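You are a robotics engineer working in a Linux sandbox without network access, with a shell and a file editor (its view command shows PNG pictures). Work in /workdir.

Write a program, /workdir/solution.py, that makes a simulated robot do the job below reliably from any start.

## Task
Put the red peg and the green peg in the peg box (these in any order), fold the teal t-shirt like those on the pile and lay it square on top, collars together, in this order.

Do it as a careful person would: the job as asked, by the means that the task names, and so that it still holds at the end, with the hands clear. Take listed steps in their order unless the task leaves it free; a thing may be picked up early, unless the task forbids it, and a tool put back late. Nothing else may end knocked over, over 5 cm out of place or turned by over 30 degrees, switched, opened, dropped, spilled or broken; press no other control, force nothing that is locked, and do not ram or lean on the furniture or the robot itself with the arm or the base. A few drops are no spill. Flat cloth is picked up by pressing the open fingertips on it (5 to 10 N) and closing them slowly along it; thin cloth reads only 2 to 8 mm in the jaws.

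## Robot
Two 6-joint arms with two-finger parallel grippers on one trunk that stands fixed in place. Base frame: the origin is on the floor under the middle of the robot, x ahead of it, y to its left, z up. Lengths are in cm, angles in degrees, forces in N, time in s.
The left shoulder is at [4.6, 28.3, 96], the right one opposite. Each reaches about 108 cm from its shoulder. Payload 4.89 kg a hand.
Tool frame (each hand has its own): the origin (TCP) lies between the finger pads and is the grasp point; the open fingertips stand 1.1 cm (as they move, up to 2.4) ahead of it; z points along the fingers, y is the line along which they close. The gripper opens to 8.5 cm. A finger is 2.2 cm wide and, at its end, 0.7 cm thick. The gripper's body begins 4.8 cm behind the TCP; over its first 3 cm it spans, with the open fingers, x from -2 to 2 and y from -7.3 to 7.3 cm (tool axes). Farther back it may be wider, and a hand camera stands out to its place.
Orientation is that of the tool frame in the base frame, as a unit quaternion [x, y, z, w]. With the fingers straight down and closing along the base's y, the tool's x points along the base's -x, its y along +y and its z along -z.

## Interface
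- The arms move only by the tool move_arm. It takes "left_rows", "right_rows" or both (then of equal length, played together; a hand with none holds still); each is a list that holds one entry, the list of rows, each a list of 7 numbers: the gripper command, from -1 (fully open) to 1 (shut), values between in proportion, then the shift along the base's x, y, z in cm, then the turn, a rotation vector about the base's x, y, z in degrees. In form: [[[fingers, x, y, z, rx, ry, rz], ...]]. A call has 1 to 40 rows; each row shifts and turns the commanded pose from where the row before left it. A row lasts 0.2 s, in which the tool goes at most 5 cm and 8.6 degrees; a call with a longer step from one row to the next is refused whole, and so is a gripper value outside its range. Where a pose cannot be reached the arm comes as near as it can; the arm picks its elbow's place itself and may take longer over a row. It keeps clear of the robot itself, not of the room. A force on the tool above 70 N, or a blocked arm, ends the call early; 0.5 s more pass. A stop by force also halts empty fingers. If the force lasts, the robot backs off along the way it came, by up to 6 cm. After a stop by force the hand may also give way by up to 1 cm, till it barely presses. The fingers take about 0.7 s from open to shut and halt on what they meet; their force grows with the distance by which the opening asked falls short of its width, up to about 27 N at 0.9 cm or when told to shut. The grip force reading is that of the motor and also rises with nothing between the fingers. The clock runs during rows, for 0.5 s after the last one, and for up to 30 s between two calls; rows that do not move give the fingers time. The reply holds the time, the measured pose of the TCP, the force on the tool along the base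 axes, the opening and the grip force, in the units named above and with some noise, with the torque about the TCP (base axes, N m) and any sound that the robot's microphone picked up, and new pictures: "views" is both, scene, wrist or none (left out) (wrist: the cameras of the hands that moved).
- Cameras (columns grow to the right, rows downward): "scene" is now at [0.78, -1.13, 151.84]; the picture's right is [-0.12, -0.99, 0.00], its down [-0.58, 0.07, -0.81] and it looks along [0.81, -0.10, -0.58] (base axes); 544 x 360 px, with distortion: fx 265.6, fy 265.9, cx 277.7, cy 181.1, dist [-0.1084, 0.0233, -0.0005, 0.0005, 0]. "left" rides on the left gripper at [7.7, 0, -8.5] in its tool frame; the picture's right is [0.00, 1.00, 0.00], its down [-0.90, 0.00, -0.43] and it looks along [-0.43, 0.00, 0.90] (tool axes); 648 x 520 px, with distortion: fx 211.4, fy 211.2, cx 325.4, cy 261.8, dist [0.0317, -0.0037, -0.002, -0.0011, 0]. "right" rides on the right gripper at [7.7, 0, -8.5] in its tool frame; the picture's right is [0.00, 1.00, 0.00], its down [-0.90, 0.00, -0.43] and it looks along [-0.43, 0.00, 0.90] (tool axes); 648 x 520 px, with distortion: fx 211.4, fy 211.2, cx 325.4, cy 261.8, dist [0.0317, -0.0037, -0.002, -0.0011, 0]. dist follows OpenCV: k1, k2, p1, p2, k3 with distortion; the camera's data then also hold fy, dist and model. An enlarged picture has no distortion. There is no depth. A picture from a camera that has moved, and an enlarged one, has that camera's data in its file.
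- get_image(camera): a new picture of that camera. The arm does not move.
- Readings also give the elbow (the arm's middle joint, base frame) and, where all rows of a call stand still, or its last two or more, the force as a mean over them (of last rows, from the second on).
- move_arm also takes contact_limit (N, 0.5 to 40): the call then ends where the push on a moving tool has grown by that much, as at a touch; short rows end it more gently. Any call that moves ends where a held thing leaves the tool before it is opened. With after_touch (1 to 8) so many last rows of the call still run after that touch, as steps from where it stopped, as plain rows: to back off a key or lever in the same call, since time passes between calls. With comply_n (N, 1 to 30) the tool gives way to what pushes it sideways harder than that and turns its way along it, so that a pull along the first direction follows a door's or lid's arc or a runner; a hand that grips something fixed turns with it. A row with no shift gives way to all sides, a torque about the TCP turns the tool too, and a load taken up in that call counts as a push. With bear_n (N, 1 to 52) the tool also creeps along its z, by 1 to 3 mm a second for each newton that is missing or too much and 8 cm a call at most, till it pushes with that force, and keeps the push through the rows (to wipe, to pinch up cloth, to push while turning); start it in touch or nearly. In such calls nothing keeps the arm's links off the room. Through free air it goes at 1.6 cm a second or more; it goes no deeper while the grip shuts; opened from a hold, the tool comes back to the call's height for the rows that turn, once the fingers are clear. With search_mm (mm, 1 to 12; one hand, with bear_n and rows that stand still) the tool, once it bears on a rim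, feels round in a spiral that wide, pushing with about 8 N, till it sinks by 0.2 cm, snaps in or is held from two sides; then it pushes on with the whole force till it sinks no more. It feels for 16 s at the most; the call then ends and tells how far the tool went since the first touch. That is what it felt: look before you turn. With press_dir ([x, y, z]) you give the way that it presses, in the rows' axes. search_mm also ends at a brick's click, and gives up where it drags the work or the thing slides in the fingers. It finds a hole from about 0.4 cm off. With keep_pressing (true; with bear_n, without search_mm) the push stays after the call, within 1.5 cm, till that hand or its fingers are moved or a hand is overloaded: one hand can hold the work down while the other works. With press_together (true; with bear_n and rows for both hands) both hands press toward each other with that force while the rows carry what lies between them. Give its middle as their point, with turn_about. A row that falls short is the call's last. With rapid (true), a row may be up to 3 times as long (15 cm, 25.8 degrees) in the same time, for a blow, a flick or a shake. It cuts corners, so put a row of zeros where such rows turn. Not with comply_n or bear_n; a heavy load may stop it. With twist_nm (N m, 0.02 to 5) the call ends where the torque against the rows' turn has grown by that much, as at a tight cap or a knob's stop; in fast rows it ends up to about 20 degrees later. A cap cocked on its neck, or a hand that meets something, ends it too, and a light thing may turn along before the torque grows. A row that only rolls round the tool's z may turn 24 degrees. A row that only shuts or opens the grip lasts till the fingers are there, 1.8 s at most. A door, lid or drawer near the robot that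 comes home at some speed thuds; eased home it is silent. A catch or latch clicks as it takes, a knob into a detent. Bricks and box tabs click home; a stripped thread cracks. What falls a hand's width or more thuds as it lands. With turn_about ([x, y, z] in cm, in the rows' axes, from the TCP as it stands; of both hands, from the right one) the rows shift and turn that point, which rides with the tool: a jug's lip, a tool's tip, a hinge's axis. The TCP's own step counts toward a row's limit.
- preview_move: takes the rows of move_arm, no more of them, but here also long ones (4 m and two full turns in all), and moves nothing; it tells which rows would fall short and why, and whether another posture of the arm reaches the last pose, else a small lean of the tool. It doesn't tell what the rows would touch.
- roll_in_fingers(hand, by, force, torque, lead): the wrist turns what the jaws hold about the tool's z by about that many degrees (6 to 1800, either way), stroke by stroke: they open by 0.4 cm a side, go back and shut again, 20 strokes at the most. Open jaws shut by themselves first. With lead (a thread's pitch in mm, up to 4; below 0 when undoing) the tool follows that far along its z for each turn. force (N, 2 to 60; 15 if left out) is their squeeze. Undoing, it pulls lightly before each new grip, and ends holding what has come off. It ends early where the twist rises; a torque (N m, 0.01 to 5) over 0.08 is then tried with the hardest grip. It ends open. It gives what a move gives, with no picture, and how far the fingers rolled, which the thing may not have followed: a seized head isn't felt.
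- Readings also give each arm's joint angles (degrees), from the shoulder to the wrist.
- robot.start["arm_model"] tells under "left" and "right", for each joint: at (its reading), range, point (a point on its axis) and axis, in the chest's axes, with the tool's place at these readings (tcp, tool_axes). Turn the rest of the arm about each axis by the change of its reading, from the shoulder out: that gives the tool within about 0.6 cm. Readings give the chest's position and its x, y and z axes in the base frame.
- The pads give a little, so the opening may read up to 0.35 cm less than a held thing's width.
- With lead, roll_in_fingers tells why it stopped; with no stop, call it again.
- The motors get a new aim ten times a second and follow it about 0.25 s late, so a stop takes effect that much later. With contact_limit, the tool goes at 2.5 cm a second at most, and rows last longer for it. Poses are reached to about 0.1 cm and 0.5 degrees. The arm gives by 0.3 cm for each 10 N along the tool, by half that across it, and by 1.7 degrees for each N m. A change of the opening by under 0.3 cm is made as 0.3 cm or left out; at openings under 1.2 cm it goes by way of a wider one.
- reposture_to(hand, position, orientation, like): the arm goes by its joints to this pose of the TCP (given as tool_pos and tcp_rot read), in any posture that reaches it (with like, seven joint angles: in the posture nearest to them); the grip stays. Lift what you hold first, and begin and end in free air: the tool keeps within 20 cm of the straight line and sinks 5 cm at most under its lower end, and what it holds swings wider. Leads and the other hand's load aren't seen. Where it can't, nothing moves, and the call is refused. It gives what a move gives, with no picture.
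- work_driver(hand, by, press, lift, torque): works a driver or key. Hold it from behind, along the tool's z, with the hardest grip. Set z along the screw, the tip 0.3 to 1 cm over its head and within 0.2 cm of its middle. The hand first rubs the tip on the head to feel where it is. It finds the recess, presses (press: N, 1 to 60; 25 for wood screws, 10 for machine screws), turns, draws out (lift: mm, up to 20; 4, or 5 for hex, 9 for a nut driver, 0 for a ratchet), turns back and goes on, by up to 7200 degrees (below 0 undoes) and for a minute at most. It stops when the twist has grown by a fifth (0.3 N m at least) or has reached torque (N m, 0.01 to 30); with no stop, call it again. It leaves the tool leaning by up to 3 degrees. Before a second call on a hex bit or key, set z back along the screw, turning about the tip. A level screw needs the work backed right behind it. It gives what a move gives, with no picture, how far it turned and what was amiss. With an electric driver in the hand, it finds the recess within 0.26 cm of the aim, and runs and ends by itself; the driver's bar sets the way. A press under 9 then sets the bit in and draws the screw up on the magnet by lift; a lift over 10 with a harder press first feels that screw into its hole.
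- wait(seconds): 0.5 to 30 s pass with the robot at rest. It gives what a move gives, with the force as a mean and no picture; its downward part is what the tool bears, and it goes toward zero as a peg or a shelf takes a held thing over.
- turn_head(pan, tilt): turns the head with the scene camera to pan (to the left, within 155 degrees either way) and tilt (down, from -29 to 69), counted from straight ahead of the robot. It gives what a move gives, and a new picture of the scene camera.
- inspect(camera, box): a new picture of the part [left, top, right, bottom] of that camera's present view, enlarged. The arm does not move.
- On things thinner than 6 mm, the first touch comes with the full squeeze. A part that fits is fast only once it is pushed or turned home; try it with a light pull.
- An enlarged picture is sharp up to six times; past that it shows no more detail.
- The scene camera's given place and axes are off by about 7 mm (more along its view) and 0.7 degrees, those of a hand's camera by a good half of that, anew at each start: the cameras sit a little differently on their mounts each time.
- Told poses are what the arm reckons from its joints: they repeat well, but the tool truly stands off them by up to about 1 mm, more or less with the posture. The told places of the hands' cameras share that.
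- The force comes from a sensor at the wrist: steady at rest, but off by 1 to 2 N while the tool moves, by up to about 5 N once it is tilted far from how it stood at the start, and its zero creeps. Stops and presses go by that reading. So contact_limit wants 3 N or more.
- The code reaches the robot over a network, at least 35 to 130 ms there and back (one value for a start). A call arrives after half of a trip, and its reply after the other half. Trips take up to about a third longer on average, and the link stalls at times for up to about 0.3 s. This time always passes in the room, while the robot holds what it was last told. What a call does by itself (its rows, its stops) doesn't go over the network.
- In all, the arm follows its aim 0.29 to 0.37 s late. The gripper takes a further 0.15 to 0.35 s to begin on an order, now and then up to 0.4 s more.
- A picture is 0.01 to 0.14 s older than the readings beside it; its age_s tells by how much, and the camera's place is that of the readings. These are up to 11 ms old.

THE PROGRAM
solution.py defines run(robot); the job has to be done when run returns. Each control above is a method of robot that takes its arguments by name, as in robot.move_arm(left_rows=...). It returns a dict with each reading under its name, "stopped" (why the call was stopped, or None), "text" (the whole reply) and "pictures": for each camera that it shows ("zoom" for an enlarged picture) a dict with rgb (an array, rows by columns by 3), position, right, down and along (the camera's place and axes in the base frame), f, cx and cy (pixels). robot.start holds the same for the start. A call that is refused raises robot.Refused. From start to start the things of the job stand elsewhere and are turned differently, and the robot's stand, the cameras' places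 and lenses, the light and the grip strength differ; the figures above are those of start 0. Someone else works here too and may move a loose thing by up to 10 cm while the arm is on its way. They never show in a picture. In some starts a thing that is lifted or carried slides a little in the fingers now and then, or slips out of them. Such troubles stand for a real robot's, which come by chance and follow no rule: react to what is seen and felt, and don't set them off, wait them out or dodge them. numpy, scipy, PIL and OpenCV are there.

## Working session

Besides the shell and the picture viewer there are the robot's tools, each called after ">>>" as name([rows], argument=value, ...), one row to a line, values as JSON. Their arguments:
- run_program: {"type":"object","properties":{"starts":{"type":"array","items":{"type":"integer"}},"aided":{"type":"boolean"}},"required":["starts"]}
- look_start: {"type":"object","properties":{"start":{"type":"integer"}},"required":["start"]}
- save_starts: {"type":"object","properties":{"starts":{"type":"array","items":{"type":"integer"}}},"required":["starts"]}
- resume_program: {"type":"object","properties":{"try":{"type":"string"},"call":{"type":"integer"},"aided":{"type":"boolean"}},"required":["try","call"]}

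Start 0 reads:
clock: 0.0
left_tool_pos: [56.28, 23.43, 105.81]
left_tcp_rot: [0.0, 1.0, 0.0, 0.0]
left_wrist_force: [0.0, 0.0, 0.0]
left_torque: [0.0, 0.0, 0.0]
left_opening: 8.53
left_grasp_force: 0.0
left_joint angles: [5.7, 4.8, 0.0, 97.5, 102.3, 90.0, 5.7]
left_elbow: [9.5, 40.91, 138.41]
right_tool_pos: [63.68, -29.78, 106.71]
right_tcp_rot: [0.0, 1.0, 0.0, 0.0]
right_wrist_force: [0.0, 0.0, 0.0]
right_torque: [0.0, 0.0, 0.0]
right_opening: 8.53
right_grasp_force: 0.1
right_joint angles: [-1.1, 12.0, 0.0, 87.9, 99.8, 90.0, -1.1]
right_elbow: [14.8, -41.5, 137.6]
chest position: [-0.01, 0.01, 96.01]
chest axes: [[1.0, -0.0004, 0.0], [0.0004, 1.0, 0.0], [0.0, 0.0, 1.0]]
head pan, tilt: [-6.8, 35.5]
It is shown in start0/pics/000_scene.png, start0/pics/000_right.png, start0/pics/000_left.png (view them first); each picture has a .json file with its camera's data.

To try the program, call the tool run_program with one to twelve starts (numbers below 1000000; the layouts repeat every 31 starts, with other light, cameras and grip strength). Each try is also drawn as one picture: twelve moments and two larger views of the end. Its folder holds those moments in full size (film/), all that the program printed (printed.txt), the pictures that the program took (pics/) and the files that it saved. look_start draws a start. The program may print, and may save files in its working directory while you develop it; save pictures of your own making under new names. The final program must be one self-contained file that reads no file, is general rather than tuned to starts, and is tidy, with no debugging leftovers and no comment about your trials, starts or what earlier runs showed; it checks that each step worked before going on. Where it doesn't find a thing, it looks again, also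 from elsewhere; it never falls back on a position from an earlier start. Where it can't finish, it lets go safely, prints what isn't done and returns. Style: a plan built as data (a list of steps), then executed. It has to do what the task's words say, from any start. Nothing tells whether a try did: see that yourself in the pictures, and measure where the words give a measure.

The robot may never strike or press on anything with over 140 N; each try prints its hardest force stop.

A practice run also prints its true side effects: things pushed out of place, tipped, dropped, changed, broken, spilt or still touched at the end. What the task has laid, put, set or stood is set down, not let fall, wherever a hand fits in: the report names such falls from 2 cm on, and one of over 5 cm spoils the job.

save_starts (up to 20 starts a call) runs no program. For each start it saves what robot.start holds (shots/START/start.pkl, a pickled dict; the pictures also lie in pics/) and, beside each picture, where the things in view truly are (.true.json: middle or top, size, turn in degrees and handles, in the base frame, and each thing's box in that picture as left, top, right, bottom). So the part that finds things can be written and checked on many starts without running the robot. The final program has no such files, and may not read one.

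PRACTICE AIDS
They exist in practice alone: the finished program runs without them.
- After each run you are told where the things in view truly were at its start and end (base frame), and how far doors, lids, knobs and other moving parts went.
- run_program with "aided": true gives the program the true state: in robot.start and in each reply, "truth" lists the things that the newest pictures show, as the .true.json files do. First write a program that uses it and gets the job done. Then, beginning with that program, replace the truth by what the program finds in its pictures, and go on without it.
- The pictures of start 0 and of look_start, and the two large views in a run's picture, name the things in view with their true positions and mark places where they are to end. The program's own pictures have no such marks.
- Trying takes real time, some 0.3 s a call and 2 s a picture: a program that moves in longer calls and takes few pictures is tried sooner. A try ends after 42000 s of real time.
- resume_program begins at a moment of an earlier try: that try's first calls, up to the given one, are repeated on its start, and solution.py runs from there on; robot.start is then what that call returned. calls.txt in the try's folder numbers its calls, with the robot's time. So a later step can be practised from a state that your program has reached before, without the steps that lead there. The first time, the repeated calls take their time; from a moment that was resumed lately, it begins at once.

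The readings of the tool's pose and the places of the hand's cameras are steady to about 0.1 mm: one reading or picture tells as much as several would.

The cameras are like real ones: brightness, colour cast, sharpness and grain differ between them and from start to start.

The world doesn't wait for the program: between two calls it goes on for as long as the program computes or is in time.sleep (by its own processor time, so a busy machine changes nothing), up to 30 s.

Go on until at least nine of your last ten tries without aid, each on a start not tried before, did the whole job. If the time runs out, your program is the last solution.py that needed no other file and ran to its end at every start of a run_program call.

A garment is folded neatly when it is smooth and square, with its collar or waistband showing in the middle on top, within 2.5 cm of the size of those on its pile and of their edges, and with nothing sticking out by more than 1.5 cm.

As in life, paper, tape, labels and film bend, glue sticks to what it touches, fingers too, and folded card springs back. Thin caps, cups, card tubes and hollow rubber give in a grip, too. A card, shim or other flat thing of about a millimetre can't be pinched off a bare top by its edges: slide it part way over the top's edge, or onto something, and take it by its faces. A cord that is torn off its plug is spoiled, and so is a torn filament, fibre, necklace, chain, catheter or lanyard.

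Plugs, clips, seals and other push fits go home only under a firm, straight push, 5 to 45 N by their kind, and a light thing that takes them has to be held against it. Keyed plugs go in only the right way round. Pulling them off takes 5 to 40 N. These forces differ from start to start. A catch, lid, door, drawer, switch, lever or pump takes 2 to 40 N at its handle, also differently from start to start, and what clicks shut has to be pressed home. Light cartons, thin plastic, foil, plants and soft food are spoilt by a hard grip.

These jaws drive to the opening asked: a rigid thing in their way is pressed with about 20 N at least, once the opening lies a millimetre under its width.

```bash
cd /workdir; ls -laR . | head -50; cat start0/pics/*.json; nproc; free -g; python3 -c "import numpy, scipy, cv2, PIL; print(numpy.__version__, scipy.__version__, cv2.__version__, PIL.__version__)"; pip list 2>/dev/null
```

```text
.:
total 16
drwxr-xr-x  4 agent agent 4096 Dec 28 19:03 .
drwxr-xr-x 22 root  root  4096 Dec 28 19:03 ..
drwxr-xr-x  2 agent agent 4096 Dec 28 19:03 pics
drwxr-xr-x  3 agent agent 4096 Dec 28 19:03 start0

./pics:
total 8
drwxr-xr-x 2 agent agent 4096 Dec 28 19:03 .
drwxr-xr-x 4 agent agent 4096 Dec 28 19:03 ..

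./start0:
total 12
drwxr-xr-x 3 agent agent 4096 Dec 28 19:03 .
drwxr-xr-x 4 agent agent 4096 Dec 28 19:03 ..
drwxr-xr-x 2 agent agent 4096 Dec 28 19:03 pics

./start0/pics:
total 1124
drwxr-xr-x 2 agent agent   4096 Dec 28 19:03 .
drwxr-xr-x 3 agent agent   4096 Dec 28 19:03 ..
-rw-r--r-- 1 agent agent    271 Jan  1  1970 000_left.json
-rw-r--r-- 1 agent agent 349302 Jan  1  1970 000_left.png
-rw-r--r-- 1 agent agent    273 Jan  1  1970 000_right.json
-rw-r--r-- 1 agent agent 504558 Jan  1  1970 000_right.png
-rw-r--r-- 1 agent agent    274 Jan  1  1970 000_scene.json
-rw-r--r-- 1 agent agent 266789 Jan  1  1970 000_scene.png
{"position": [48.68, 23.54, 114.36], "right": [-0.0018, 1.0, 0.0015], "down": [0.9019, 0.001, 0.4321], "along": [0.4321, 0.0022, -0.9019], "f": 211.4, "cx": 325.4, "cy": 261.8, "fy": 211.2, "dist": [0.0317, -0.0037, -0.002, -0.0011, 0], "model": "radial", "age_s": 0.036}{"position": [55.99, -29.75, 115.17], "right": [-0.0016, 1.0, 0.0016], "down": [0.9016, 0.0007, 0.4327], "along": [0.4327, 0.0021, -0.9016], "f": 211.4, "cx": 325.4, "cy": 261.8, "fy": 211.2, "dist": [0.0317, -0.0037, -0.002, -0.0011, 0], "model": "radial", "age_s": 0.049}{"position": [0.78, -1.13, 151.84], "right": [-0.1196, -0.9928, 0.0], "down": [-0.5767, 0.0695, -0.814], "along": [0.8082, -0.0973, -0.5808], "f": 265.6, "cx": 277.7, "cy": 181.1, "fy": 265.9, "dist": [-0.1084, 0.0233, -0.0005, 0.0005, 0], "model": "radial", "age_s": 0.041}2
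               total        used        free      shared  buff/cache   available
Mem:               3           0           3           0           0           3
Swap:              0           0           0
2.3.5 1.16.1 4.12.0 12.3.0
```

View /workdir/start0/pics/000_scene.png

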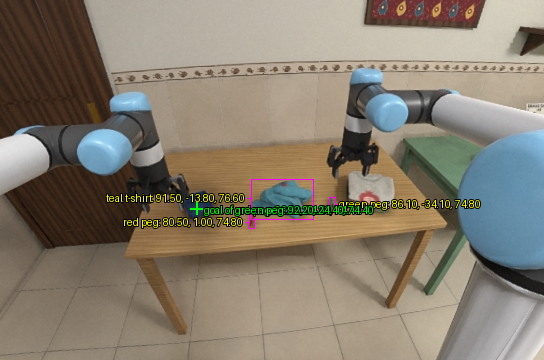

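View /workdir/start0/pics/000_right.png

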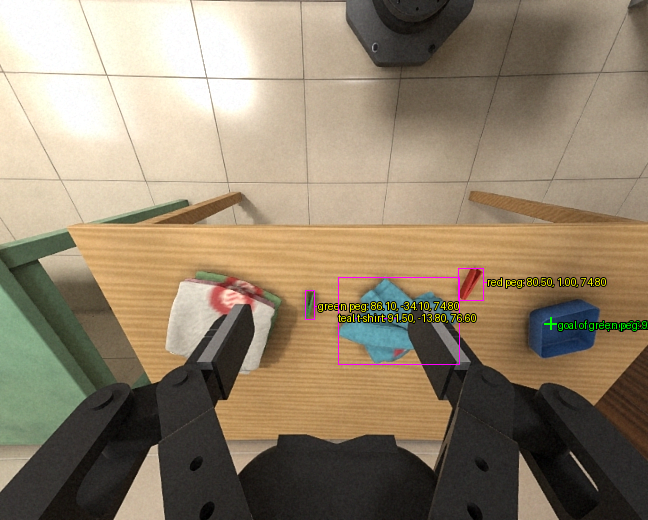

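View /workdir/start0/pics/000_left.png

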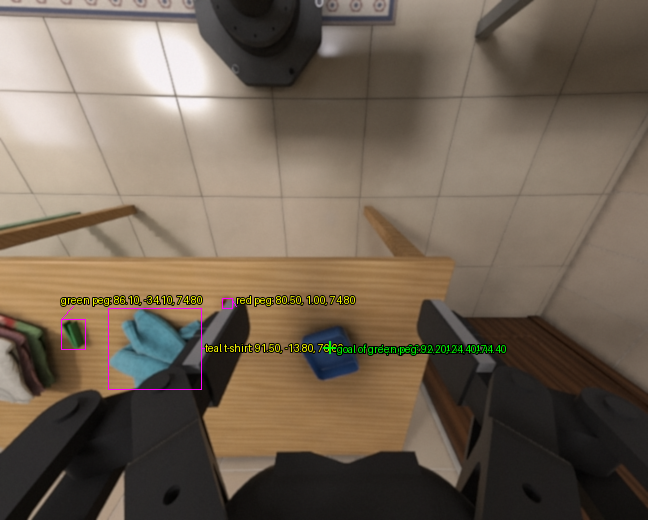

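>>> save_starts(starts=[0,1,2,3,4,5,6,7,8,9,10,11,12,13,14,15])

```text
shots/0: start.pkl, pics/000_scene.true.json, pics/000_right.true.json, pics/000_left.true.json
shots/1: start.pkl, pics/000_scene.true.json, pics/000_right.true.json, pics/000_left.true.json
shots/2: start.pkl, pics/000_scene.true.json, pics/000_right.true.json, pics/000_left.true.json
shots/3: start.pkl, pics/000_scene.true.json, pics/000_right.true.json, pics/000_left.true.json
shots/4: start.pkl, pics/000_scene.true.json, pics/000_right.true.json, pics/000_left.true.json
shots/5: start.pkl, pics/000_scene.true.json, pics/000_right.true.json, pics/000_left.true.json
shots/6: start.pkl, pics/000_scene.true.json, pics/000_right.true.json, pics/000_left.true.json
shots/7: start.pkl, pics/000_scene.true.json, pics/000_right.true.json, pics/000_left.true.json
shots/8: start.pkl, pics/000_scene.true.json, pics/000_right.true.json, pics/000_left.true.json
shots/9: start.pkl, pics/000_scene.true.json, pics/000_right.true.json, pics/000_left.true.json
shots/10: start.pkl, pics/000_scene.true.json, pics/000_right.true.json, pics/000_left.true.json
shots/11: start.pkl, pics/000_scene.true.json, pics/000_right.true.json, pics/000_left.true.json
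shots/12: start.pkl, pics/000_scene.true.json, pics/000_right.true.json, pics/000_left.true.json
shots/13: start.pkl, pics/000_scene.true.json, pics/000_right.true.json, pics/000_left.true.json
shots/14: start.pkl, pics/000_scene.true.json, pics/000_right.true.json, pics/000_left.true.json
shots/15: start.pkl, pics/000_scene.true.json, pics/000_right.true.json, pics/000_left.true.json
```

>>> look_start(start=1)

```text
clock: 0.0
left_tool_pos: [67.71, 19.86, 99.79]
left_tcp_rot: [0.001, 1.0, 0.001, 0.0]
left_wrist_force: [0.0, 0.0, 0.0]
left_torque: [0.0, 0.0, 0.0]
left_opening: 8.53
left_grasp_force: 0.1
left_joint angles: [7.9, 23.0, 0.0, 83.5, 106.5, 90.1, 7.9]
left_elbow: [22.31, 39.0, 135.1]
right_tool_pos: [51.79, -21.39, 105.75]
right_tcp_rot: [0.001, 1.0, 0.0, 0.0]
right_wrist_force: [0.0, 0.0, 0.0]
right_torque: [0.0, 0.0, 0.0]
right_opening: 8.53
right_grasp_force: 0.0
right_joint angles: [8.8, 0.2, 0.0, 102.4, 102.6, 90.0, 8.8]
right_elbow: [6.0, -41.31, 138.49]
chest position: [0.0, -0.01, 95.99]
chest axes: [[1.0, -0.0004, 0.0], [0.0004, 1.0, 0.0], [0.0, 0.0, 1.0]]
head pan, tilt: [-7.5, 42.5]
pictures: runs/002_start1/pics/000_scene.png, runs/002_start1/pics/000_right.png, runs/002_start1/pics/000_left.png
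```

```bash
cd /workdir; for s in 0 1 2; do cat shots/$s/pics/000_scene.true.json; echo; done; python3 -c "
import pickle
d=pickle.load(open('shots/0/start.pkl','rb'))
for k,v in d.items():
    if k=='pictures':
        for c,p in v.items(): print(c,{a:(b if a!='rgb' else b.shape) for a,b in p.items()})
    else: print(k,':',v)
"; ls shots/0/pics
```

```text
{"time_s": 0.0, "things": [{"name": "red peg", "centre": [80.5, 1.0, 74.8], "size": [7.2, 1.6, 1.6], "yaw": -10.0, "tilt": 0, "foot_top_z": [74.0, 75.6], "box": [249, 213, 254, 228]}, {"name": "eid pegs", "top": [92.2, 24.4, 74.4], "size": [10.4, 12.4], "yaw": -69.0}, {"name": "green peg", "centre": [86.1, -34.1, 74.8], "size": [7.2, 1.6, 1.6], "yaw": -9.0, "tilt": 0, "foot_top_z": [74.0, 75.6], "box": [329, 197, 335, 211]}, {"name": "teal t-shirt", "centre": [91.5, -13.8, 76.6], "corners": [[92.1, -27.2, 77.0], [102.9, -10.4, 74.3], [90.2, 1.0, 74.8], [79.1, -17.2, 74.6]], "top_z": 82.1, "own_corners": [[86.0, -16.1, 74.6], [88.5, -11.5, 74.2], [92.4, -17.2, 74.1], [91.3, 0.8, 74.7]], "lies_open": 0.2, "neck": [95.4, -10.0, 74.2], "box": [251, 179, 313, 219]}]}
{"time_s": 0.0, "things": [{"name": "red peg", "centre": [75.6, 9.4, 74.8], "size": [7.2, 1.6, 1.6], "yaw": 10.0, "tilt": 0, "foot_top_z": [74.0, 75.6], "box": [217, 190, 223, 207]}, {"name": "eid pegs", "top": [91.4, 18.6, 74.4], "size": [10.4, 12.4], "yaw": -90.0}, {"name": "green peg", "centre": [80.9, -34.4, 74.8], "size": [7.2, 1.6, 1.6], "yaw": -3.0, "tilt": 0, "foot_top_z": [74.0, 75.6], "box": [326, 171, 333, 186]}, {"name": "teal t-shirt", "centre": [91.5, -13.8, 76.6], "corners": [[92.1, -27.2, 77.0], [102.9, -10.4, 74.3], [90.2, 1.0, 74.8], [79.1, -17.2, 74.6]], "top_z": 82.1, "own_corners": [[86.0, -16.1, 74.6], [88.5, -11.5, 74.2], [92.4, -17.2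, 74.1], [91.3, 0.8, 74.7]], "lies_open": 0.2, "neck": [95.4, -10.0, 74.2], "box": [240, 144, 304, 186]}, {"name": "peg box", "centre": [91.4, 18.6, 75.7], "size": [11.0, 13.0, 3.5], "yaw": -90.0, "tilt": 0, "foot_top_z": [74.0, 77.5], "box": [181, 158, 211, 186]}]}
{"time_s": 0.0, "things": [{"name": "red peg", "centre": [73.5, 55.1, 74.8], "size": [7.2, 1.6, 1.6], "yaw": 8.0, "tilt": 0, "foot_top_z": [74.0, 75.6], "box": [222, 176, 230, 189]}, {"name": "eid pegs", "top": [88.4, 53.6, 74.4], "size": [10.4, 12.4], "yaw": -105.0}, {"name": "green peg", "centre": [80.1, 4.3, 74.8], "size": [7.2, 1.6, 1.6], "yaw": -38.0, "tilt": 0, "foot_top_z": [74.0, 75.6], "box": [328, 195, 342, 204]}, {"name": "teal t-shirt", "centre": [81.5, 26.2, 76.6], "corners": [[82.2, 12.8, 77.0], [92.9, 29.7, 74.3], [80.2, 41.1, 74.8], [69.1, 22.8, 74.6]], "top_z": 82.1, "own_corners": [[76.0, 23.9, 74.6], [78.6, 28.5, 74.2], [82.4, 22.8, 74.1], [81.4, 40.8, 74.7]], "lies_open": 0.2, "neck": [85.5, 30.0, 74.2], "box": [259, 169, 319, 206]}]}
stopped : None
text : clock: 0.0
left_tool_pos: [56.28, 23.43, 105.81]
left_tcp_rot: [0.0, 1.0, 0.0, 0.0]
left_wrist_force: [0.0, 0.0, 0.0]
left_torque: [0.0, 0.0, 0.0]
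left_opening: 8.53
left_grasp_force: 0.0
left_joint angles: [5.7, 4.8, 0.0, 97.5, 102.3, 90.0, 5.7]
left_elbow: [9.5, 40.91, 138.41]
right_tool_pos: [63.68, -29.78, 106.71]
right_tcp_rot: [0.0, 1.0, 0.0, 0.0]
right_wrist_force: [0.0, 0.0, 0.0]
right_torque: [0.0, 0.0, 0.0]
right_opening: 8.53
right_grasp_force: 0.1
right_joint angles: [-1.1, 12.0, 0.0, 87.9, 99.8, 90.0, -1.1]
right_elbow: [14.8, -41.5, 137.6]
chest position: [-0.01, 0.01, 96.01]
chest axes: [[1.0, -0.0004, 0.0], [0.0004, 1.0, 0.0], [0.0, 0.0, 1.0]]
head pan, tilt: [-6.8, 35.5]
clock : 0.0
left_tool_pos : [56.28, 23.43, 105.81]
left_tcp_rot : [0.0, 1.0, 0.0, 0.0]
left_wrist_force : [0.0, 0.0, 0.0]
left_torque : [0.0, 0.0, 0.0]
left_opening : 8.53
left_grasp_force : 0.0
left_joint angles : [5.7, 4.8, 0.0, 97.5, 102.3, 90.0, 5.7]
left_elbow : [9.5, 40.91, 138.41]
right_tool_pos : [63.68, -29.78, 106.71]
right_tcp_rot : [0.0, 1.0, 0.0, 0.0]
right_wrist_force : [0.0, 0.0, 0.0]
right_torque : [0.0, 0.0, 0.0]
right_opening : 8.53
right_grasp_force : 0.1
right_joint angles : [-1.1, 12.0, 0.0, 87.9, 99.8, 90.0, -1.1]
right_elbow : [14.8, -41.5, 137.6]
chest position : [-0.01, 0.01, 96.01]
chest axes : [[1.0, -0.0004, 0.0], [0.0004, 1.0, 0.0], [0.0, 0.0, 1.0]]
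head pan, tilt : [-6.8, 35.5]
scene {'position': array([  0.78,  -1.13, 151.84]), 'right': array([-0.1196, -0.9928,  0.    ]), 'down': array([-0.5767,  0.0695, -0.814 ]), 'along': array([ 0.8082, -0.0973, -0.5808]), 'f': 265.6, 'cx': 277.7, 'cy': 181.1, 'fy': 265.9, 'dist': array([-0.1084,  0.0233, -0.0005,  0.0005,  0.    ]), 'model': 'radial', 'age_s': 0.041, 'rgb': (360, 544, 3)}
right {'position': array([ 55.99, -29.75, 115.17]), 'right': array([-0.0016,  1.    ,  0.0016]), 'down': array([9.016e-01, 7.000e-04, 4.327e-01]), 'along': array([ 0.4327,  0.0021, -0.9016]), 'f': 211.4, 'cx': 325.4, 'cy': 261.8, 'fy': 211.2, 'dist': array([ 0.0317, -0.0037, -0.002 , -0.0011,  0.    ]), 'model': 'radial', 'age_s': 0.049, 'rgb': (520, 648, 3)}
left {'position': array([ 48.68,  23.54, 114.36]), 'right': array([-0.0018,  1.    ,  0.0015]), 'down': array([0.9019, 0.001 , 0.4321]), 'along': array([ 0.4321,  0.0022, -0.9019]), 'f': 211.4, 'cx': 325.4, 'cy': 261.8, 'fy': 211.2, 'dist': array([ 0.0317, -0.0037, -0.002 , -0.0011,  0.    ]), 'model': 'radial', 'age_s': 0.036, 'rgb': (520, 648, 3)}
arm_model : {'left': {'at': [5.74, 4.78, 0.0, 97.51, 102.3, 89.98, 5.73], 'range': [[-170.0, 170.0], [-95.0, 112.0], [0.0, 0.0], [2.0, 164.0], [-66.0, 273.0], [-170.0, 170.0], [-175.0, 175.0]], 'point': [[6.0, 42.0, 0.0], [4.62, 28.27, 0.0], [4.62, 28.27, 0.0], [9.45, 40.95, 42.35], [47.56, 37.12, 34.01], [46.29, 24.48, 34.01], [56.24, 23.48, 24.02]], 'axis': [[0.0, 0.0, -1.0], [0.1001, 0.995, 0.0], [0.0, 0.0, 0.0], [0.1001, 0.995, 0.0], [-0.1001, -0.995, 0.0], [0.995, -0.1001, 0.0003], [-0.0002, 0.0004, 1.0]], 'slides': [False, False, False, False, False, False, False], 'tcp': [56.25, 23.47, 9.81], 'tool_axes': [[-1.0, 0.0003, -0.0002], [0.0003, 1.0, -0.0004], [0.0002, -0.0004, -1.0]]}, 'right':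 {'at': [-1.14, 11.95, 0.0, 87.85, 99.85, 90.01, -1.13], 'range': [[-170.0, 170.0], [-95.0, 112.0], [0.0, 0.0], [2.0, 164.0], [-66.0, 273.0], [-170.0, 170.0], [-175.0, 175.0]], 'point': [[6.0, -42.0, 0.0], [6.27, -28.2, 0.0], [6.27, -28.2, 0.0], [14.82, -41.48, 41.58], [53.43, -42.24, 34.9], [53.69, -29.55, 34.9], [63.69, -29.75, 24.91]], 'axis': [[0.0, 0.0, 1.0], [0.0199, 0.9998, 0.0], [0.0, 0.0, 0.0], [0.0199, 0.9998, 0.0], [-0.0199, -0.9998, 0.0], [-0.9998, 0.0199, -0.0006], [0.0006, -0.0001, -1.0]], 'slides': [False, False, False, False, False, False, False], 'tcp': [63.7, -29.75, 10.7], 'tool_axes': [[-1.0, 0.0002, -0.0006], [0.0002, 1.0, -0.0001], [0.0006, -0.0001, -1.0]]}}
000_left.json
000_left.png
000_left.true.json
000_right.json
000_right.png
000_right.true.json
000_scene.json
000_scene.png
000_scene.true.json
```

>>> save_starts(starts=[16,17,18,19,20,21,22,23,24,25,26,27,28,29,30])

```text
shots/16: start.pkl, pics/000_scene.true.json, pics/000_right.true.json, pics/000_left.true.json
shots/17: start.pkl, pics/000_scene.true.json, pics/000_right.true.json, pics/000_left.true.json
shots/18: start.pkl, pics/000_scene.true.json, pics/000_right.true.json, pics/000_left.true.json
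shots/19: start.pkl, pics/000_scene.true.json, pics/000_right.true.json, pics/000_left.true.json
shots/20: start.pkl, pics/000_scene.true.json, pics/000_right.true.json, pics/000_left.true.json
shots/21: start.pkl, pics/000_scene.true.json, pics/000_right.true.json, pics/000_left.true.json
shots/22: start.pkl, pics/000_scene.true.json, pics/000_right.true.json, pics/000_left.true.json
shots/23: start.pkl, pics/000_scene.true.json, pics/000_right.true.json, pics/000_left.true.json
shots/24: start.pkl, pics/000_scene.true.json, pics/000_right.true.json, pics/000_left.true.json
shots/25: start.pkl, pics/000_scene.true.json, pics/000_right.true.json, pics/000_left.true.json
shots/26: start.pkl, pics/000_scene.true.json, pics/000_right.true.json, pics/000_left.true.json
shots/27: start.pkl, pics/000_scene.true.json, pics/000_right.true.json, pics/000_left.true.json
shots/28: start.pkl, pics/000_scene.true.json, pics/000_right.true.json, pics/000_left.true.json
shots/29: start.pkl, pics/000_scene.true.json, pics/000_right.true.json, pics/000_left.true.json
shots/30: start.pkl, pics/000_scene.true.json, pics/000_right.true.json, pics/000_left.true.json
```

```bash
cd /workdir; python3 -c "
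import json,glob
for s in range(31):
    th={}
    for c in ['scene','left','right']:
        for t in json.load(open(f'shots/{s}/pics/000_{c}.true.json'))['things']: th[t['name']]=t
    print(s)
    for n,t in th.items():
        if n=='eid pegs': continue
        print('   ',n,{k:v for k,v in t.items() if k not in('name','box','corners','tilt')})
"
mkdir -p tmp; python3 -c "
import cv2,numpy as np
for part in range(2):
    ims=[cv2.imread(f'shots/{s}/pics/000_scene.png') for s in range(part*16,min(31,part*16+16))]
    ims=[cv2.resize(i,(544,360)) for i in ims]
    while len(ims)<16: ims.append(ims[0]*0)
    cv2.imwrite(f'tmp/m{part}.png',np.vstack([np.hstack(ims[i*4:i*4+4]) for i in range(4)]))
"
```

```text
0
    red peg {'centre': [80.5, 1.0, 74.8], 'size': [7.2, 1.6, 1.6], 'yaw': -10.0, 'foot_top_z': [74.0, 75.6]}
    green peg {'centre': [86.1, -34.1, 74.8], 'size': [7.2, 1.6, 1.6], 'yaw': -9.0, 'foot_top_z': [74.0, 75.6]}
    teal t-shirt {'centre': [91.5, -13.8, 76.6], 'top_z': 82.1, 'own_corners': [[86.0, -16.1, 74.6], [88.5, -11.5, 74.2], [92.4, -17.2, 74.1], [91.3, 0.8, 74.7]], 'lies_open': 0.2, 'neck': [95.4, -10.0, 74.2]}
1
    red peg {'centre': [75.6, 9.4, 74.8], 'size': [7.2, 1.6, 1.6], 'yaw': 10.0, 'foot_top_z': [74.0, 75.6]}
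    green peg {'centre': [80.9, -34.4, 74.8], 'size': [7.2, 1.6, 1.6], 'yaw': -3.0, 'foot_top_z': [74.0, 75.6]}
    teal t-shirt {'centre': [91.5, -13.8, 76.6], 'top_z': 82.1, 'own_corners': [[86.0, -16.1, 74.6], [88.5, -11.5, 74.2], [92.4, -17.2, 74.1], [91.3, 0.8, 74.7]], 'lies_open': 0.2, 'neck': [95.4, -10.0, 74.2]}
    peg box {'centre': [91.4, 18.6, 75.7], 'size': [11.0, 13.0, 3.5], 'yaw': -90.0, 'foot_top_z': [74.0, 77.5]}
2
    red peg {'centre': [73.5, 55.1, 74.8], 'size': [7.2, 1.6, 1.6], 'yaw': 8.0, 'foot_top_z': [74.0, 75.6]}
    green peg {'centre': [80.1, 4.3, 74.8], 'size': [7.2, 1.6, 1.6], 'yaw': -38.0, 'foot_top_z': [74.0, 75.6]}
    teal t-shirt {'centre': [81.5, 26.2, 76.6], 'top_z': 82.1, 'own_corners': [[76.0, 23.9, 74.6], [78.6, 28.5, 74.2], [82.4, 22.8, 74.1], [81.4, 40.8, 74.7]], 'lies_open': 0.2, 'neck': [85.5, 30.0, 74.2]}
3
    red peg {'centre': [76.7, 51.2, 74.8], 'size': [7.2, 1.6, 1.6], 'yaw': 30.0, 'foot_top_z': [74.0, 75.6]}
    green peg {'centre': [82.0, 1.0, 74.8], 'size': [7.2, 1.6, 1.6], 'yaw': -13.0, 'foot_top_z': [74.0, 75.6]}
    teal t-shirt {'centre': [86.5, 21.2, 76.6], 'top_z': 82.1, 'own_corners': [[81.0, 18.9, 74.6], [83.5, 23.5, 74.2], [87.4, 17.8, 74.1], [86.4, 35.8, 74.7]], 'lies_open': 0.2, 'neck': [90.5, 25.0, 74.2]}
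    folded t-shirt {'centre': [86.8, -16.3, 79.2], 'size': [21.5, 24.4, 2.1], 'yaw': -114.0, 'foot_top_z': [78.1, 80.2]}
4
    red peg {'centre': [73.6, 16.5, 74.8], 'size': [7.2, 1.6, 1.6], 'yaw': 45.0, 'foot_top_z': [74.0, 75.6]}
    green peg {'centre': [71.9, -25.4, 74.8], 'size': [7.2, 1.6, 1.6], 'yaw': -42.0, 'foot_top_z': [74.0, 75.6]}
    teal t-shirt {'centre': [81.5, -3.8, 76.6], 'top_z': 82.1, 'own_corners': [[76.0, -6.1, 74.6], [78.5, -1.5, 74.2], [82.4, -7.2, 74.1], [81.3, 10.8, 74.7]], 'lies_open': 0.2, 'neck': [85.4, 0.0, 74.2]}
    folded t-shirt {'centre': [79.3, -43.2, 75.0], 'size': [21.5, 24.4, 2.1], 'yaw': -89.0, 'foot_top_z': [73.8, 76.2]}
    peg box {'centre': [85.4, 28.5, 75.7], 'size': [11.0, 13.0, 3.5], 'yaw': -108.0, 'foot_top_z': [74.0, 77.5]}
5
    red peg {'centre': [84.4, 8.5, 74.8], 'size': [7.2, 1.6, 1.6], 'yaw': 2.0, 'foot_top_z': [74.0, 75.6]}
    green peg {'centre': [83.5, -24.6, 74.8], 'size': [7.2, 1.6, 1.6], 'yaw': -19.0, 'foot_top_z': [74.0, 75.6]}
    teal t-shirt {'centre': [86.5, -8.8, 76.6], 'top_z': 82.1, 'own_corners': [[81.0, -11.1, 74.6], [83.5, -6.5, 74.2], [87.4, -12.2, 74.1], [86.3, 5.8, 74.7]], 'lies_open': 0.2, 'neck': [90.4, -5.0, 74.2]}
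    peg box {'centre': [82.0, 28.3, 75.7], 'size': [11.0, 13.0, 3.5], 'yaw': -119.0, 'foot_top_z': [74.0, 77.5]}
    folded t-shirt {'centre': [95.3, -47.7, 77.1], 'size': [21.5, 24.4, 2.1], 'yaw': -66.0, 'foot_top_z': [75.9, 78.3]}
6
    red peg {'centre': [69.0, 10.6, 74.8], 'size': [7.2, 1.6, 1.6], 'yaw': 34.0, 'foot_top_z': [74.0, 75.6]}
    green peg {'centre': [80.2, -23.8, 74.8], 'size': [7.2, 1.6, 1.6], 'yaw': 11.0, 'foot_top_z': [74.0, 75.6]}
    teal t-shirt {'centre': [86.5, -8.8, 76.6], 'top_z': 82.1, 'own_corners': [[81.0, -11.1, 74.6], [83.5, -6.5, 74.2], [87.4, -12.2, 74.1], [86.3, 5.8, 74.7]], 'lies_open': 0.2, 'neck': [90.4, -5.0, 74.2]}
    peg box {'centre': [87.2, 15.0, 75.7], 'size': [11.0, 13.0, 3.5], 'yaw': -94.0, 'foot_top_z': [74.0, 77.5]}
7
    red peg {'centre': [87.6, 14.8, 74.8], 'size': [7.2, 1.6, 1.6], 'yaw': 21.0, 'foot_top_z': [74.0, 75.6]}
    green peg {'centre': [79.1, -32.3, 74.8], 'size': [7.2, 1.6, 1.6], 'yaw': 16.0, 'foot_top_z': [74.0, 75.6]}
    teal t-shirt {'centre': [91.5, -13.8, 76.6], 'top_z': 82.1, 'own_corners': [[86.0, -16.1, 74.6], [88.5, -11.5, 74.2], [92.4, -17.2, 74.1], [91.3, 0.8, 74.7]], 'lies_open': 0.2, 'neck': [95.4, -10.0, 74.2]}
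    folded t-shirt {'centre': [90.1, -53.3, 75.0], 'size': [21.5, 24.4, 2.1], 'yaw': -76.0, 'foot_top_z': [73.8, 76.2]}
    peg box {'centre': [92.2, 26.1, 75.7], 'size': [11.0, 13.0, 3.5], 'yaw': -93.0, 'foot_top_z': [74.0, 77.5]}
8
    red peg {'centre': [68.9, 30.8, 74.8], 'size': [7.2, 1.6, 1.6], 'yaw': 0.0, 'foot_top_z': [74.0, 75.6]}
    green peg {'centre': [73.7, -6.2, 74.8], 'size': [7.2, 1.6, 1.6], 'yaw': -31.0, 'foot_top_z': [74.0, 75.6]}
    teal t-shirt {'centre': [81.5, 6.2, 76.6], 'top_z': 82.1, 'own_corners': [[76.0, 3.9, 74.6], [78.5, 8.5, 74.2], [82.4, 2.8, 74.1], [81.4, 20.8, 74.7]], 'lies_open': 0.2, 'neck': [85.4, 10.0, 74.2]}
    peg box {'centre': [81.6, 40.0, 75.7], 'size': [11.0, 13.0, 3.5], 'yaw': -83.0, 'foot_top_z': [74.0, 77.5]}
    folded t-shirt {'centre': [78.7, -33.4, 75.0], 'size': [21.5, 24.4, 2.1], 'yaw': -68.0, 'foot_top_z': [73.8, 76.2]}
9
    red peg {'centre': [76.0, 34.3, 74.8], 'size': [7.2, 1.6, 1.6], 'yaw': 20.0, 'foot_top_z': [74.0, 75.6]}
    green peg {'centre': [78.8, -6.4, 74.8], 'size': [7.2, 1.6, 1.6], 'yaw': -3.0, 'foot_top_z': [74.0, 75.6]}
    teal t-shirt {'centre': [91.5, 16.2, 76.6], 'top_z': 82.1, 'own_corners': [[86.0, 13.9, 74.6], [88.5, 18.5, 74.2], [92.4, 12.8, 74.1], [91.4, 30.8, 74.7]], 'lies_open': 0.2, 'neck': [95.5, 20.0, 74.2]}
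10
    red peg {'centre': [79.5, 36.9, 74.8], 'size': [7.2, 1.6, 1.6], 'yaw': 18.0, 'foot_top_z': [74.0, 75.6]}
    green peg {'centre': [73.9, -6.3, 74.8], 'size': [7.2, 1.6, 1.6], 'yaw': -46.0, 'foot_top_z': [74.0, 75.6]}
    teal t-shirt {'centre': [86.5, 11.2, 76.6], 'top_z': 82.1, 'own_corners': [[81.0, 8.9, 74.6], [83.5, 13.5, 74.2], [87.4, 7.8, 74.1], [86.4, 25.8, 74.7]], 'lies_open': 0.2, 'neck': [90.4, 15.0, 74.2]}
11
    red peg {'centre': [76.5, -8.1, 74.8], 'size': [7.2, 1.6, 1.6], 'yaw': -7.0, 'foot_top_z': [74.0, 75.6]}
    green peg {'centre': [73.0, -45.0, 74.8], 'size': [7.2, 1.6, 1.6], 'yaw': -34.0, 'foot_top_z': [74.0, 75.6]}
    teal t-shirt {'centre': [86.5, -28.8, 76.6], 'top_z': 82.1, 'own_corners': [[81.0, -31.1, 74.6], [83.5, -26.4, 74.2], [87.4, -32.2, 74.1], [86.3, -14.2, 74.7]], 'lies_open': 0.2, 'neck': [90.4, -25.0, 74.2]}
12
    red peg {'centre': [72.5, 48.9, 74.8], 'size': [7.2, 1.6, 1.6], 'yaw': 19.0, 'foot_top_z': [74.0, 75.6]}
    green peg {'centre': [73.7, -1.1, 74.8], 'size': [7.2, 1.6, 1.6], 'yaw': -6.0, 'foot_top_z': [74.0, 75.6]}
    teal t-shirt {'centre': [86.5, 21.2, 76.6], 'top_z': 82.1, 'own_corners': [[81.0, 18.9, 74.6], [83.5, 23.5, 74.2], [87.4, 17.8, 74.1], [86.4, 35.8, 74.7]], 'lies_open': 0.2, 'neck': [90.5, 25.0, 74.2]}
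13
    red peg {'centre': [72.7, -11.0, 74.8], 'size': [7.2, 1.6, 1.6], 'yaw': 23.0, 'foot_top_z': [74.0, 75.6]}
    green peg {'centre': [83.8, -52.6, 74.8], 'size': [7.2, 1.6, 1.6], 'yaw': 2.0, 'foot_top_z': [74.0, 75.6]}
    teal t-shirt {'centre': [86.5, -28.8, 76.6], 'top_z': 82.1, 'own_corners': [[81.0, -31.1, 74.6], [83.5, -26.4, 74.2], [87.4, -32.2, 74.1], [86.3, -14.2, 74.7]], 'lies_open': 0.2, 'neck': [90.4, -25.0, 74.2]}
    peg box {'centre': [87.4, -2.4, 75.7], 'size': [11.0, 13.0, 3.5], 'yaw': -117.0, 'foot_top_z': [74.0, 77.5]}
14
    red peg {'centre': [76.9, 13.9, 74.8], 'size': [7.2, 1.6, 1.6], 'yaw': 28.0, 'foot_top_z': [74.0, 75.6]}
    green peg {'centre': [84.5, -38.8, 74.8], 'size': [7.2, 1.6, 1.6], 'yaw': -38.0, 'foot_top_z': [74.0, 75.6]}
    teal t-shirt {'centre': [91.5, -13.8, 76.6], 'top_z': 82.1, 'own_corners': [[86.0, -16.1, 74.6], [88.5, -11.5, 74.2], [92.4, -17.2, 74.1], [91.3, 0.8, 74.7]], 'lies_open': 0.2, 'neck': [95.4, -10.0, 74.2]}
    folded t-shirt {'centre': [90.5, -55.5, 75.0], 'size': [21.5, 24.4, 2.1], 'yaw': -102.0, 'foot_top_z': [73.8, 76.2]}
    peg box {'centre': [92.4, 14.5, 75.7], 'size': [11.0, 13.0, 3.5], 'yaw': -97.0, 'foot_top_z': [74.0, 77.5]}
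15
    red peg {'centre': [80.4, 2.0, 74.8], 'size': [7.2, 1.6, 1.6], 'yaw': -2.0, 'foot_top_z': [74.0, 75.6]}
    green peg {'centre': [77.9, -22.9, 74.8], 'size': [7.2, 1.6, 1.6], 'yaw': -8.0, 'foot_top_z': [74.0, 75.6]}
    teal t-shirt {'centre': [91.5, -13.8, 76.6], 'top_z': 82.1, 'own_corners': [[86.0, -16.1, 74.6], [88.5, -11.5, 74.2], [92.4, -17.2, 74.1], [91.3, 0.8, 74.7]], 'lies_open': 0.2, 'neck': [95.4, -10.0, 74.2]}
    folded t-shirt {'centre': [90.6, -54.4, 75.0], 'size': [21.5, 24.4, 2.1], 'yaw': -112.0, 'foot_top_z': [73.8, 76.2]}
16
    red peg {'centre': [79.5, 39.9, 74.8], 'size': [7.2, 1.6, 1.6], 'yaw': 28.0, 'foot_top_z': [74.0, 75.6]}
    green peg {'centre': [66.0, 2.2, 74.8], 'size': [7.2, 1.6, 1.6], 'yaw': 15.0, 'foot_top_z': [74.0, 75.6]}
    teal t-shirt {'centre': [81.5, 16.2, 76.6], 'top_z': 82.1, 'own_corners': [[76.0, 13.9, 74.6], [78.5, 18.5, 74.2], [82.4, 12.8, 74.1], [81.4, 30.8, 74.7]], 'lies_open': 0.2, 'neck': [85.5, 20.0, 74.2]}
    peg box {'centre': [88.3, 54.6, 75.7], 'size': [11.0, 13.0, 3.5], 'yaw': -89.0, 'foot_top_z': [74.0, 77.5]}
    folded t-shirt {'centre': [80.1, -22.6, 75.0], 'size': [21.5, 24.4, 2.1], 'yaw': -81.0, 'foot_top_z': [73.8, 76.2]}
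17
    red peg {'centre': [64.3, 28.1, 74.8], 'size': [7.2, 1.6, 1.6], 'yaw': 48.0, 'foot_top_z': [74.0, 75.6]}
    green peg {'centre': [67.3, 2.4, 74.8], 'size': [7.2, 1.6, 1.6], 'yaw': -29.0, 'foot_top_z': [74.0, 75.6]}
    teal t-shirt {'centre': [81.5, 16.2, 76.6], 'top_z': 82.1, 'own_corners': [[76.0, 13.9, 74.6], [78.5, 18.5, 74.2], [82.4, 12.8, 74.1], [81.4, 30.8, 74.7]], 'lies_open': 0.2, 'neck': [85.5, 20.0, 74.2]}
    folded t-shirt {'centre': [81.6, -20.3, 75.0], 'size': [21.5, 24.4, 2.1], 'yaw': -105.0, 'foot_top_z': [73.8, 76.2]}
18
    red peg {'centre': [84.0, 21.2, 74.8], 'size': [7.2, 1.6, 1.6], 'yaw': -1.0, 'foot_top_z': [74.0, 75.6]}
    green peg {'centre': [76.0, -18.6, 74.8], 'size': [7.2, 1.6, 1.6], 'yaw': -24.0, 'foot_top_z': [74.0, 75.6]}
    teal t-shirt {'centre': [86.5, 1.2, 76.6], 'top_z': 82.1, 'own_corners': [[81.0, -1.1, 74.6], [83.5, 3.5, 74.2], [87.4, -2.2, 74.1], [86.4, 15.8, 74.7]], 'lies_open': 0.2, 'neck': [90.4, 5.0, 74.2]}
    folded t-shirt {'centre': [91.5, -38.4, 75.0], 'size': [21.5, 24.4, 2.1], 'yaw': -98.0, 'foot_top_z': [73.8, 76.2]}
    peg box {'centre': [89.5, 33.0, 75.7], 'size': [11.0, 13.0, 3.5], 'yaw': -85.0, 'foot_top_z': [74.0, 77.5]}
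19
    red peg {'centre': [76.3, -3.6, 74.8], 'size': [7.2, 1.6, 1.6], 'yaw': 23.0, 'foot_top_z': [74.0, 75.6]}
    green peg {'centre': [78.7, -41.5, 74.8], 'size': [7.2, 1.6, 1.6], 'yaw': 3.0, 'foot_top_z': [74.0, 75.6]}
    teal t-shirt {'centre': [86.5, -28.8, 76.6], 'top_z': 82.1, 'own_corners': [[81.0, -31.1, 74.6], [83.5, -26.4, 74.2], [87.4, -32.2, 74.1], [86.3, -14.2, 74.7]], 'lies_open': 0.2, 'neck': [90.4, -25.0, 74.2]}
    peg box {'centre': [84.7, 9.9, 75.7], 'size': [11.0, 13.0, 3.5], 'yaw': -52.0, 'foot_top_z': [74.0, 77.5]}
20
    red peg {'centre': [65.1, 28.9, 74.8], 'size': [7.2, 1.6, 1.6], 'yaw': 29.0, 'foot_top_z': [74.0, 75.6]}
    green peg {'centre': [66.2, -10.0, 74.8], 'size': [7.2, 1.6, 1.6], 'yaw': -36.0, 'foot_top_z': [74.0, 75.6]}
    teal t-shirt {'centre': [81.5, 6.2, 76.6], 'top_z': 82.1, 'own_corners': [[76.0, 3.9, 74.6], [78.5, 8.5, 74.2], [82.4, 2.8, 74.1], [81.4, 20.8, 74.7]], 'lies_open': 0.2, 'neck': [85.4, 10.0, 74.2]}
    peg box {'centre': [70.1, 41.6, 75.7], 'size': [11.0, 13.0, 3.5], 'yaw': -69.0, 'foot_top_z': [74.0, 77.5]}
21
    red peg {'centre': [65.8, 40.9, 74.8], 'size': [7.2, 1.6, 1.6], 'yaw': -18.0, 'foot_top_z': [74.0, 75.6]}
    green peg {'centre': [71.0, -5.4, 74.8], 'size': [7.2, 1.6, 1.6], 'yaw': -39.0, 'foot_top_z': [74.0, 75.6]}
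    teal t-shirt {'centre': [81.5, 16.2, 76.6], 'top_z': 82.1, 'own_corners': [[76.0, 13.9, 74.6], [78.5, 18.5, 74.2], [82.4, 12.8, 74.1], [81.4, 30.8, 74.7]], 'lies_open': 0.2, 'neck': [85.5, 20.0, 74.2]}
    folded t-shirt {'centre': [76.2, -22.5, 75.0], 'size': [21.5, 24.4, 2.1], 'yaw': -86.0, 'foot_top_z': [73.8, 76.2]}
    peg box {'centre': [85.3, 40.5, 75.7], 'size': [11.0, 13.0, 3.5], 'yaw': -70.0, 'foot_top_z': [74.0, 77.5]}
22
    red peg {'centre': [85.1, -13.7, 74.8], 'size': [7.2, 1.6, 1.6], 'yaw': -21.0, 'foot_top_z': [74.0, 75.6]}
    green peg {'centre': [65.5, -35.1, 74.8], 'size': [7.2, 1.6, 1.6], 'yaw': -76.0, 'foot_top_z': [74.0, 75.6]}
    teal t-shirt {'centre': [83.2, -39.1, 76.6], 'top_z': 82.1, 'own_corners': [[77.7, -36.8, 74.6], [82.8, -35.3, 74.2], [81.5, -42.1, 74.1], [93.4, -28.7, 74.7]], 'lies_open': 0.2, 'neck': [88.7, -39.2, 74.2]}
    folded t-shirt {'centre': [60.6, -71.4, 75.0], 'size': [21.5, 24.4, 2.1], 'yaw': -115.0, 'foot_top_z': [73.8, 76.2]}
23
    red peg {'centre': [72.3, 23.5, 74.8], 'size': [7.2, 1.6, 1.6], 'yaw': -2.0, 'foot_top_z': [74.0, 75.6]}
    green peg {'centre': [82.5, -17.4, 74.8], 'size': [7.2, 1.6, 1.6], 'yaw': -47.0, 'foot_top_z': [74.0, 75.6]}
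    teal t-shirt {'centre': [86.5, 1.2, 76.6], 'top_z': 82.1, 'own_corners': [[81.0, -1.1, 74.6], [83.5, 3.5, 74.2], [87.4, -2.2, 74.1], [86.4, 15.8, 74.7]], 'lies_open': 0.2, 'neck': [90.4, 5.0, 74.2]}
24
    red peg {'centre': [69.7, 38.1, 74.8], 'size': [7.2, 1.6, 1.6], 'yaw': -5.0, 'foot_top_z': [74.0, 75.6]}
    green peg {'centre': [79.6, 10.1, 74.8], 'size': [7.2, 1.6, 1.6], 'yaw': -26.0, 'foot_top_z': [74.0, 75.6]}
    teal t-shirt {'centre': [81.5, 26.2, 76.6], 'top_z': 82.1, 'own_corners': [[76.0, 23.9, 74.6], [78.6, 28.5, 74.2], [82.4, 22.8, 74.1], [81.4, 40.8, 74.7]], 'lies_open': 0.2, 'neck': [85.5, 30.0, 74.2]}
    folded t-shirt {'centre': [86.9, -11.6, 75.0], 'size': [21.5, 24.4, 2.1], 'yaw': -95.0, 'foot_top_z': [73.8, 76.2]}
25
    red peg {'centre': [78.0, 49.3, 74.8], 'size': [7.2, 1.6, 1.6], 'yaw': -26.0, 'foot_top_z': [74.0, 75.6]}
    green peg {'centre': [65.2, 7.4, 74.8], 'size': [7.2, 1.6, 1.6], 'yaw': -43.0, 'foot_top_z': [74.0, 75.6]}
    teal t-shirt {'centre': [81.5, 26.2, 76.6], 'top_z': 82.1, 'own_corners': [[76.0, 23.9, 74.6], [78.6, 28.5, 74.2], [82.4, 22.8, 74.1], [81.4, 40.8, 74.7]], 'lies_open': 0.2, 'neck': [85.5, 30.0, 74.2]}
26
    red peg {'centre': [68.7, 18.9, 74.8], 'size': [7.2, 1.6, 1.6], 'yaw': 17.0, 'foot_top_z': [74.0, 75.6]}
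    green peg {'centre': [78.6, -18.8, 74.8], 'size': [7.2, 1.6, 1.6], 'yaw': 24.0, 'foot_top_z': [74.0, 75.6]}
    teal t-shirt {'centre': [86.5, 1.2, 76.6], 'top_z': 82.1, 'own_corners': [[81.0, -1.1, 74.6], [83.5, 3.5, 74.2], [87.4, -2.2, 74.1], [86.4, 15.8, 74.7]], 'lies_open': 0.2, 'neck': [90.4, 5.0, 74.2]}
    peg box {'centre': [76.6, 39.2, 75.7], 'size': [11.0, 13.0, 3.5], 'yaw': -64.0, 'foot_top_z': [74.0, 77.5]}
    folded t-shirt {'centre': [84.4, -36.8, 75.0], 'size': [21.5, 24.4, 2.1], 'yaw': -75.0, 'foot_top_z': [73.8, 76.2]}
27
    red peg {'centre': [69.4, 25.7, 74.8], 'size': [7.2, 1.6, 1.6], 'yaw': 18.0, 'foot_top_z': [74.0, 75.6]}
    green peg {'centre': [72.4, -6.0, 74.8], 'size': [7.2, 1.6, 1.6], 'yaw': -24.0, 'foot_top_z': [74.0, 75.6]}
    teal t-shirt {'centre': [86.5, 11.2, 76.6], 'top_z': 82.1, 'own_corners': [[81.0, 8.9, 74.6], [83.5, 13.5, 74.2], [87.4, 7.8, 74.1], [86.4, 25.8, 74.7]], 'lies_open': 0.2, 'neck': [90.4, 15.0, 74.2]}
    peg box {'centre': [73.8, 48.6, 75.7], 'size': [11.0, 13.0, 3.5], 'yaw': -57.0, 'foot_top_z': [74.0, 77.5]}
28
    red peg {'centre': [85.3, -4.6, 74.8], 'size': [7.2, 1.6, 1.6], 'yaw': -11.0, 'foot_top_z': [74.0, 75.6]}
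    green peg {'centre': [77.3, -51.1, 74.8], 'size': [7.2, 1.6, 1.6], 'yaw': -6.0, 'foot_top_z': [74.0, 75.6]}
    teal t-shirt {'centre': [86.5, -28.8, 76.6], 'top_z': 82.1, 'own_corners': [[81.0, -31.1, 74.6], [83.5, -26.5, 74.2], [87.4, -32.2, 74.1], [86.3, -14.2, 74.7]], 'lies_open': 0.2, 'neck': [90.4, -25.0, 74.2]}
    peg box {'centre': [73.5, 6.4, 75.7], 'size': [11.0, 13.0, 3.5], 'yaw': -117.0, 'foot_top_z': [74.0, 77.5]}
    folded t-shirt {'centre': [86.0, -67.5, 77.1], 'size': [21.5, 24.4, 2.1], 'yaw': -79.0, 'foot_top_z': [75.9, 78.3]}
29
    red peg {'centre': [63.8, 31.8, 74.8], 'size': [7.2, 1.6, 1.6], 'yaw': 19.0, 'foot_top_z': [74.0, 75.6]}
    green peg {'centre': [88.7, 9.0, 74.8], 'size': [7.2, 1.6, 1.6], 'yaw': 66.0, 'foot_top_z': [74.0, 75.6]}
    teal t-shirt {'centre': [81.5, 33.7, 76.6], 'top_z': 82.1, 'own_corners': [[79.2, 28.2, 74.6], [77.8, 33.3, 74.2], [84.5, 32.0, 74.1], [71.1, 43.9, 74.7]], 'lies_open': 0.2, 'neck': [81.6, 39.2, 74.2]}
    peg box {'centre': [57.1, 61.8, 75.7], 'size': [11.0, 13.0, 3.5], 'yaw': -85.0, 'foot_top_z': [74.0, 77.5]}
30
    red peg {'centre': [72.6, 38.5, 74.8], 'size': [7.2, 1.6, 1.6], 'yaw': 47.0, 'foot_top_z': [74.0, 75.6]}
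    green peg {'centre': [71.4, 1.2, 74.8], 'size': [7.2, 1.6, 1.6], 'yaw': 20.0, 'foot_top_z': [74.0, 75.6]}
    teal t-shirt {'centre': [81.5, 16.2, 76.6], 'top_z': 82.1, 'own_corners': [[76.0, 13.9, 74.6], [78.5, 18.5, 74.2], [82.4, 12.8, 74.1], [81.4, 30.8, 74.7]], 'lies_open': 0.2, 'neck': [85.5, 20.0, 74.2]}
    peg box {'centre': [82.8, 55.0, 75.7], 'size': [11.0, 13.0, 3.5], 'yaw': -89.0, 'foot_top_z': [74.0, 77.5]}
```

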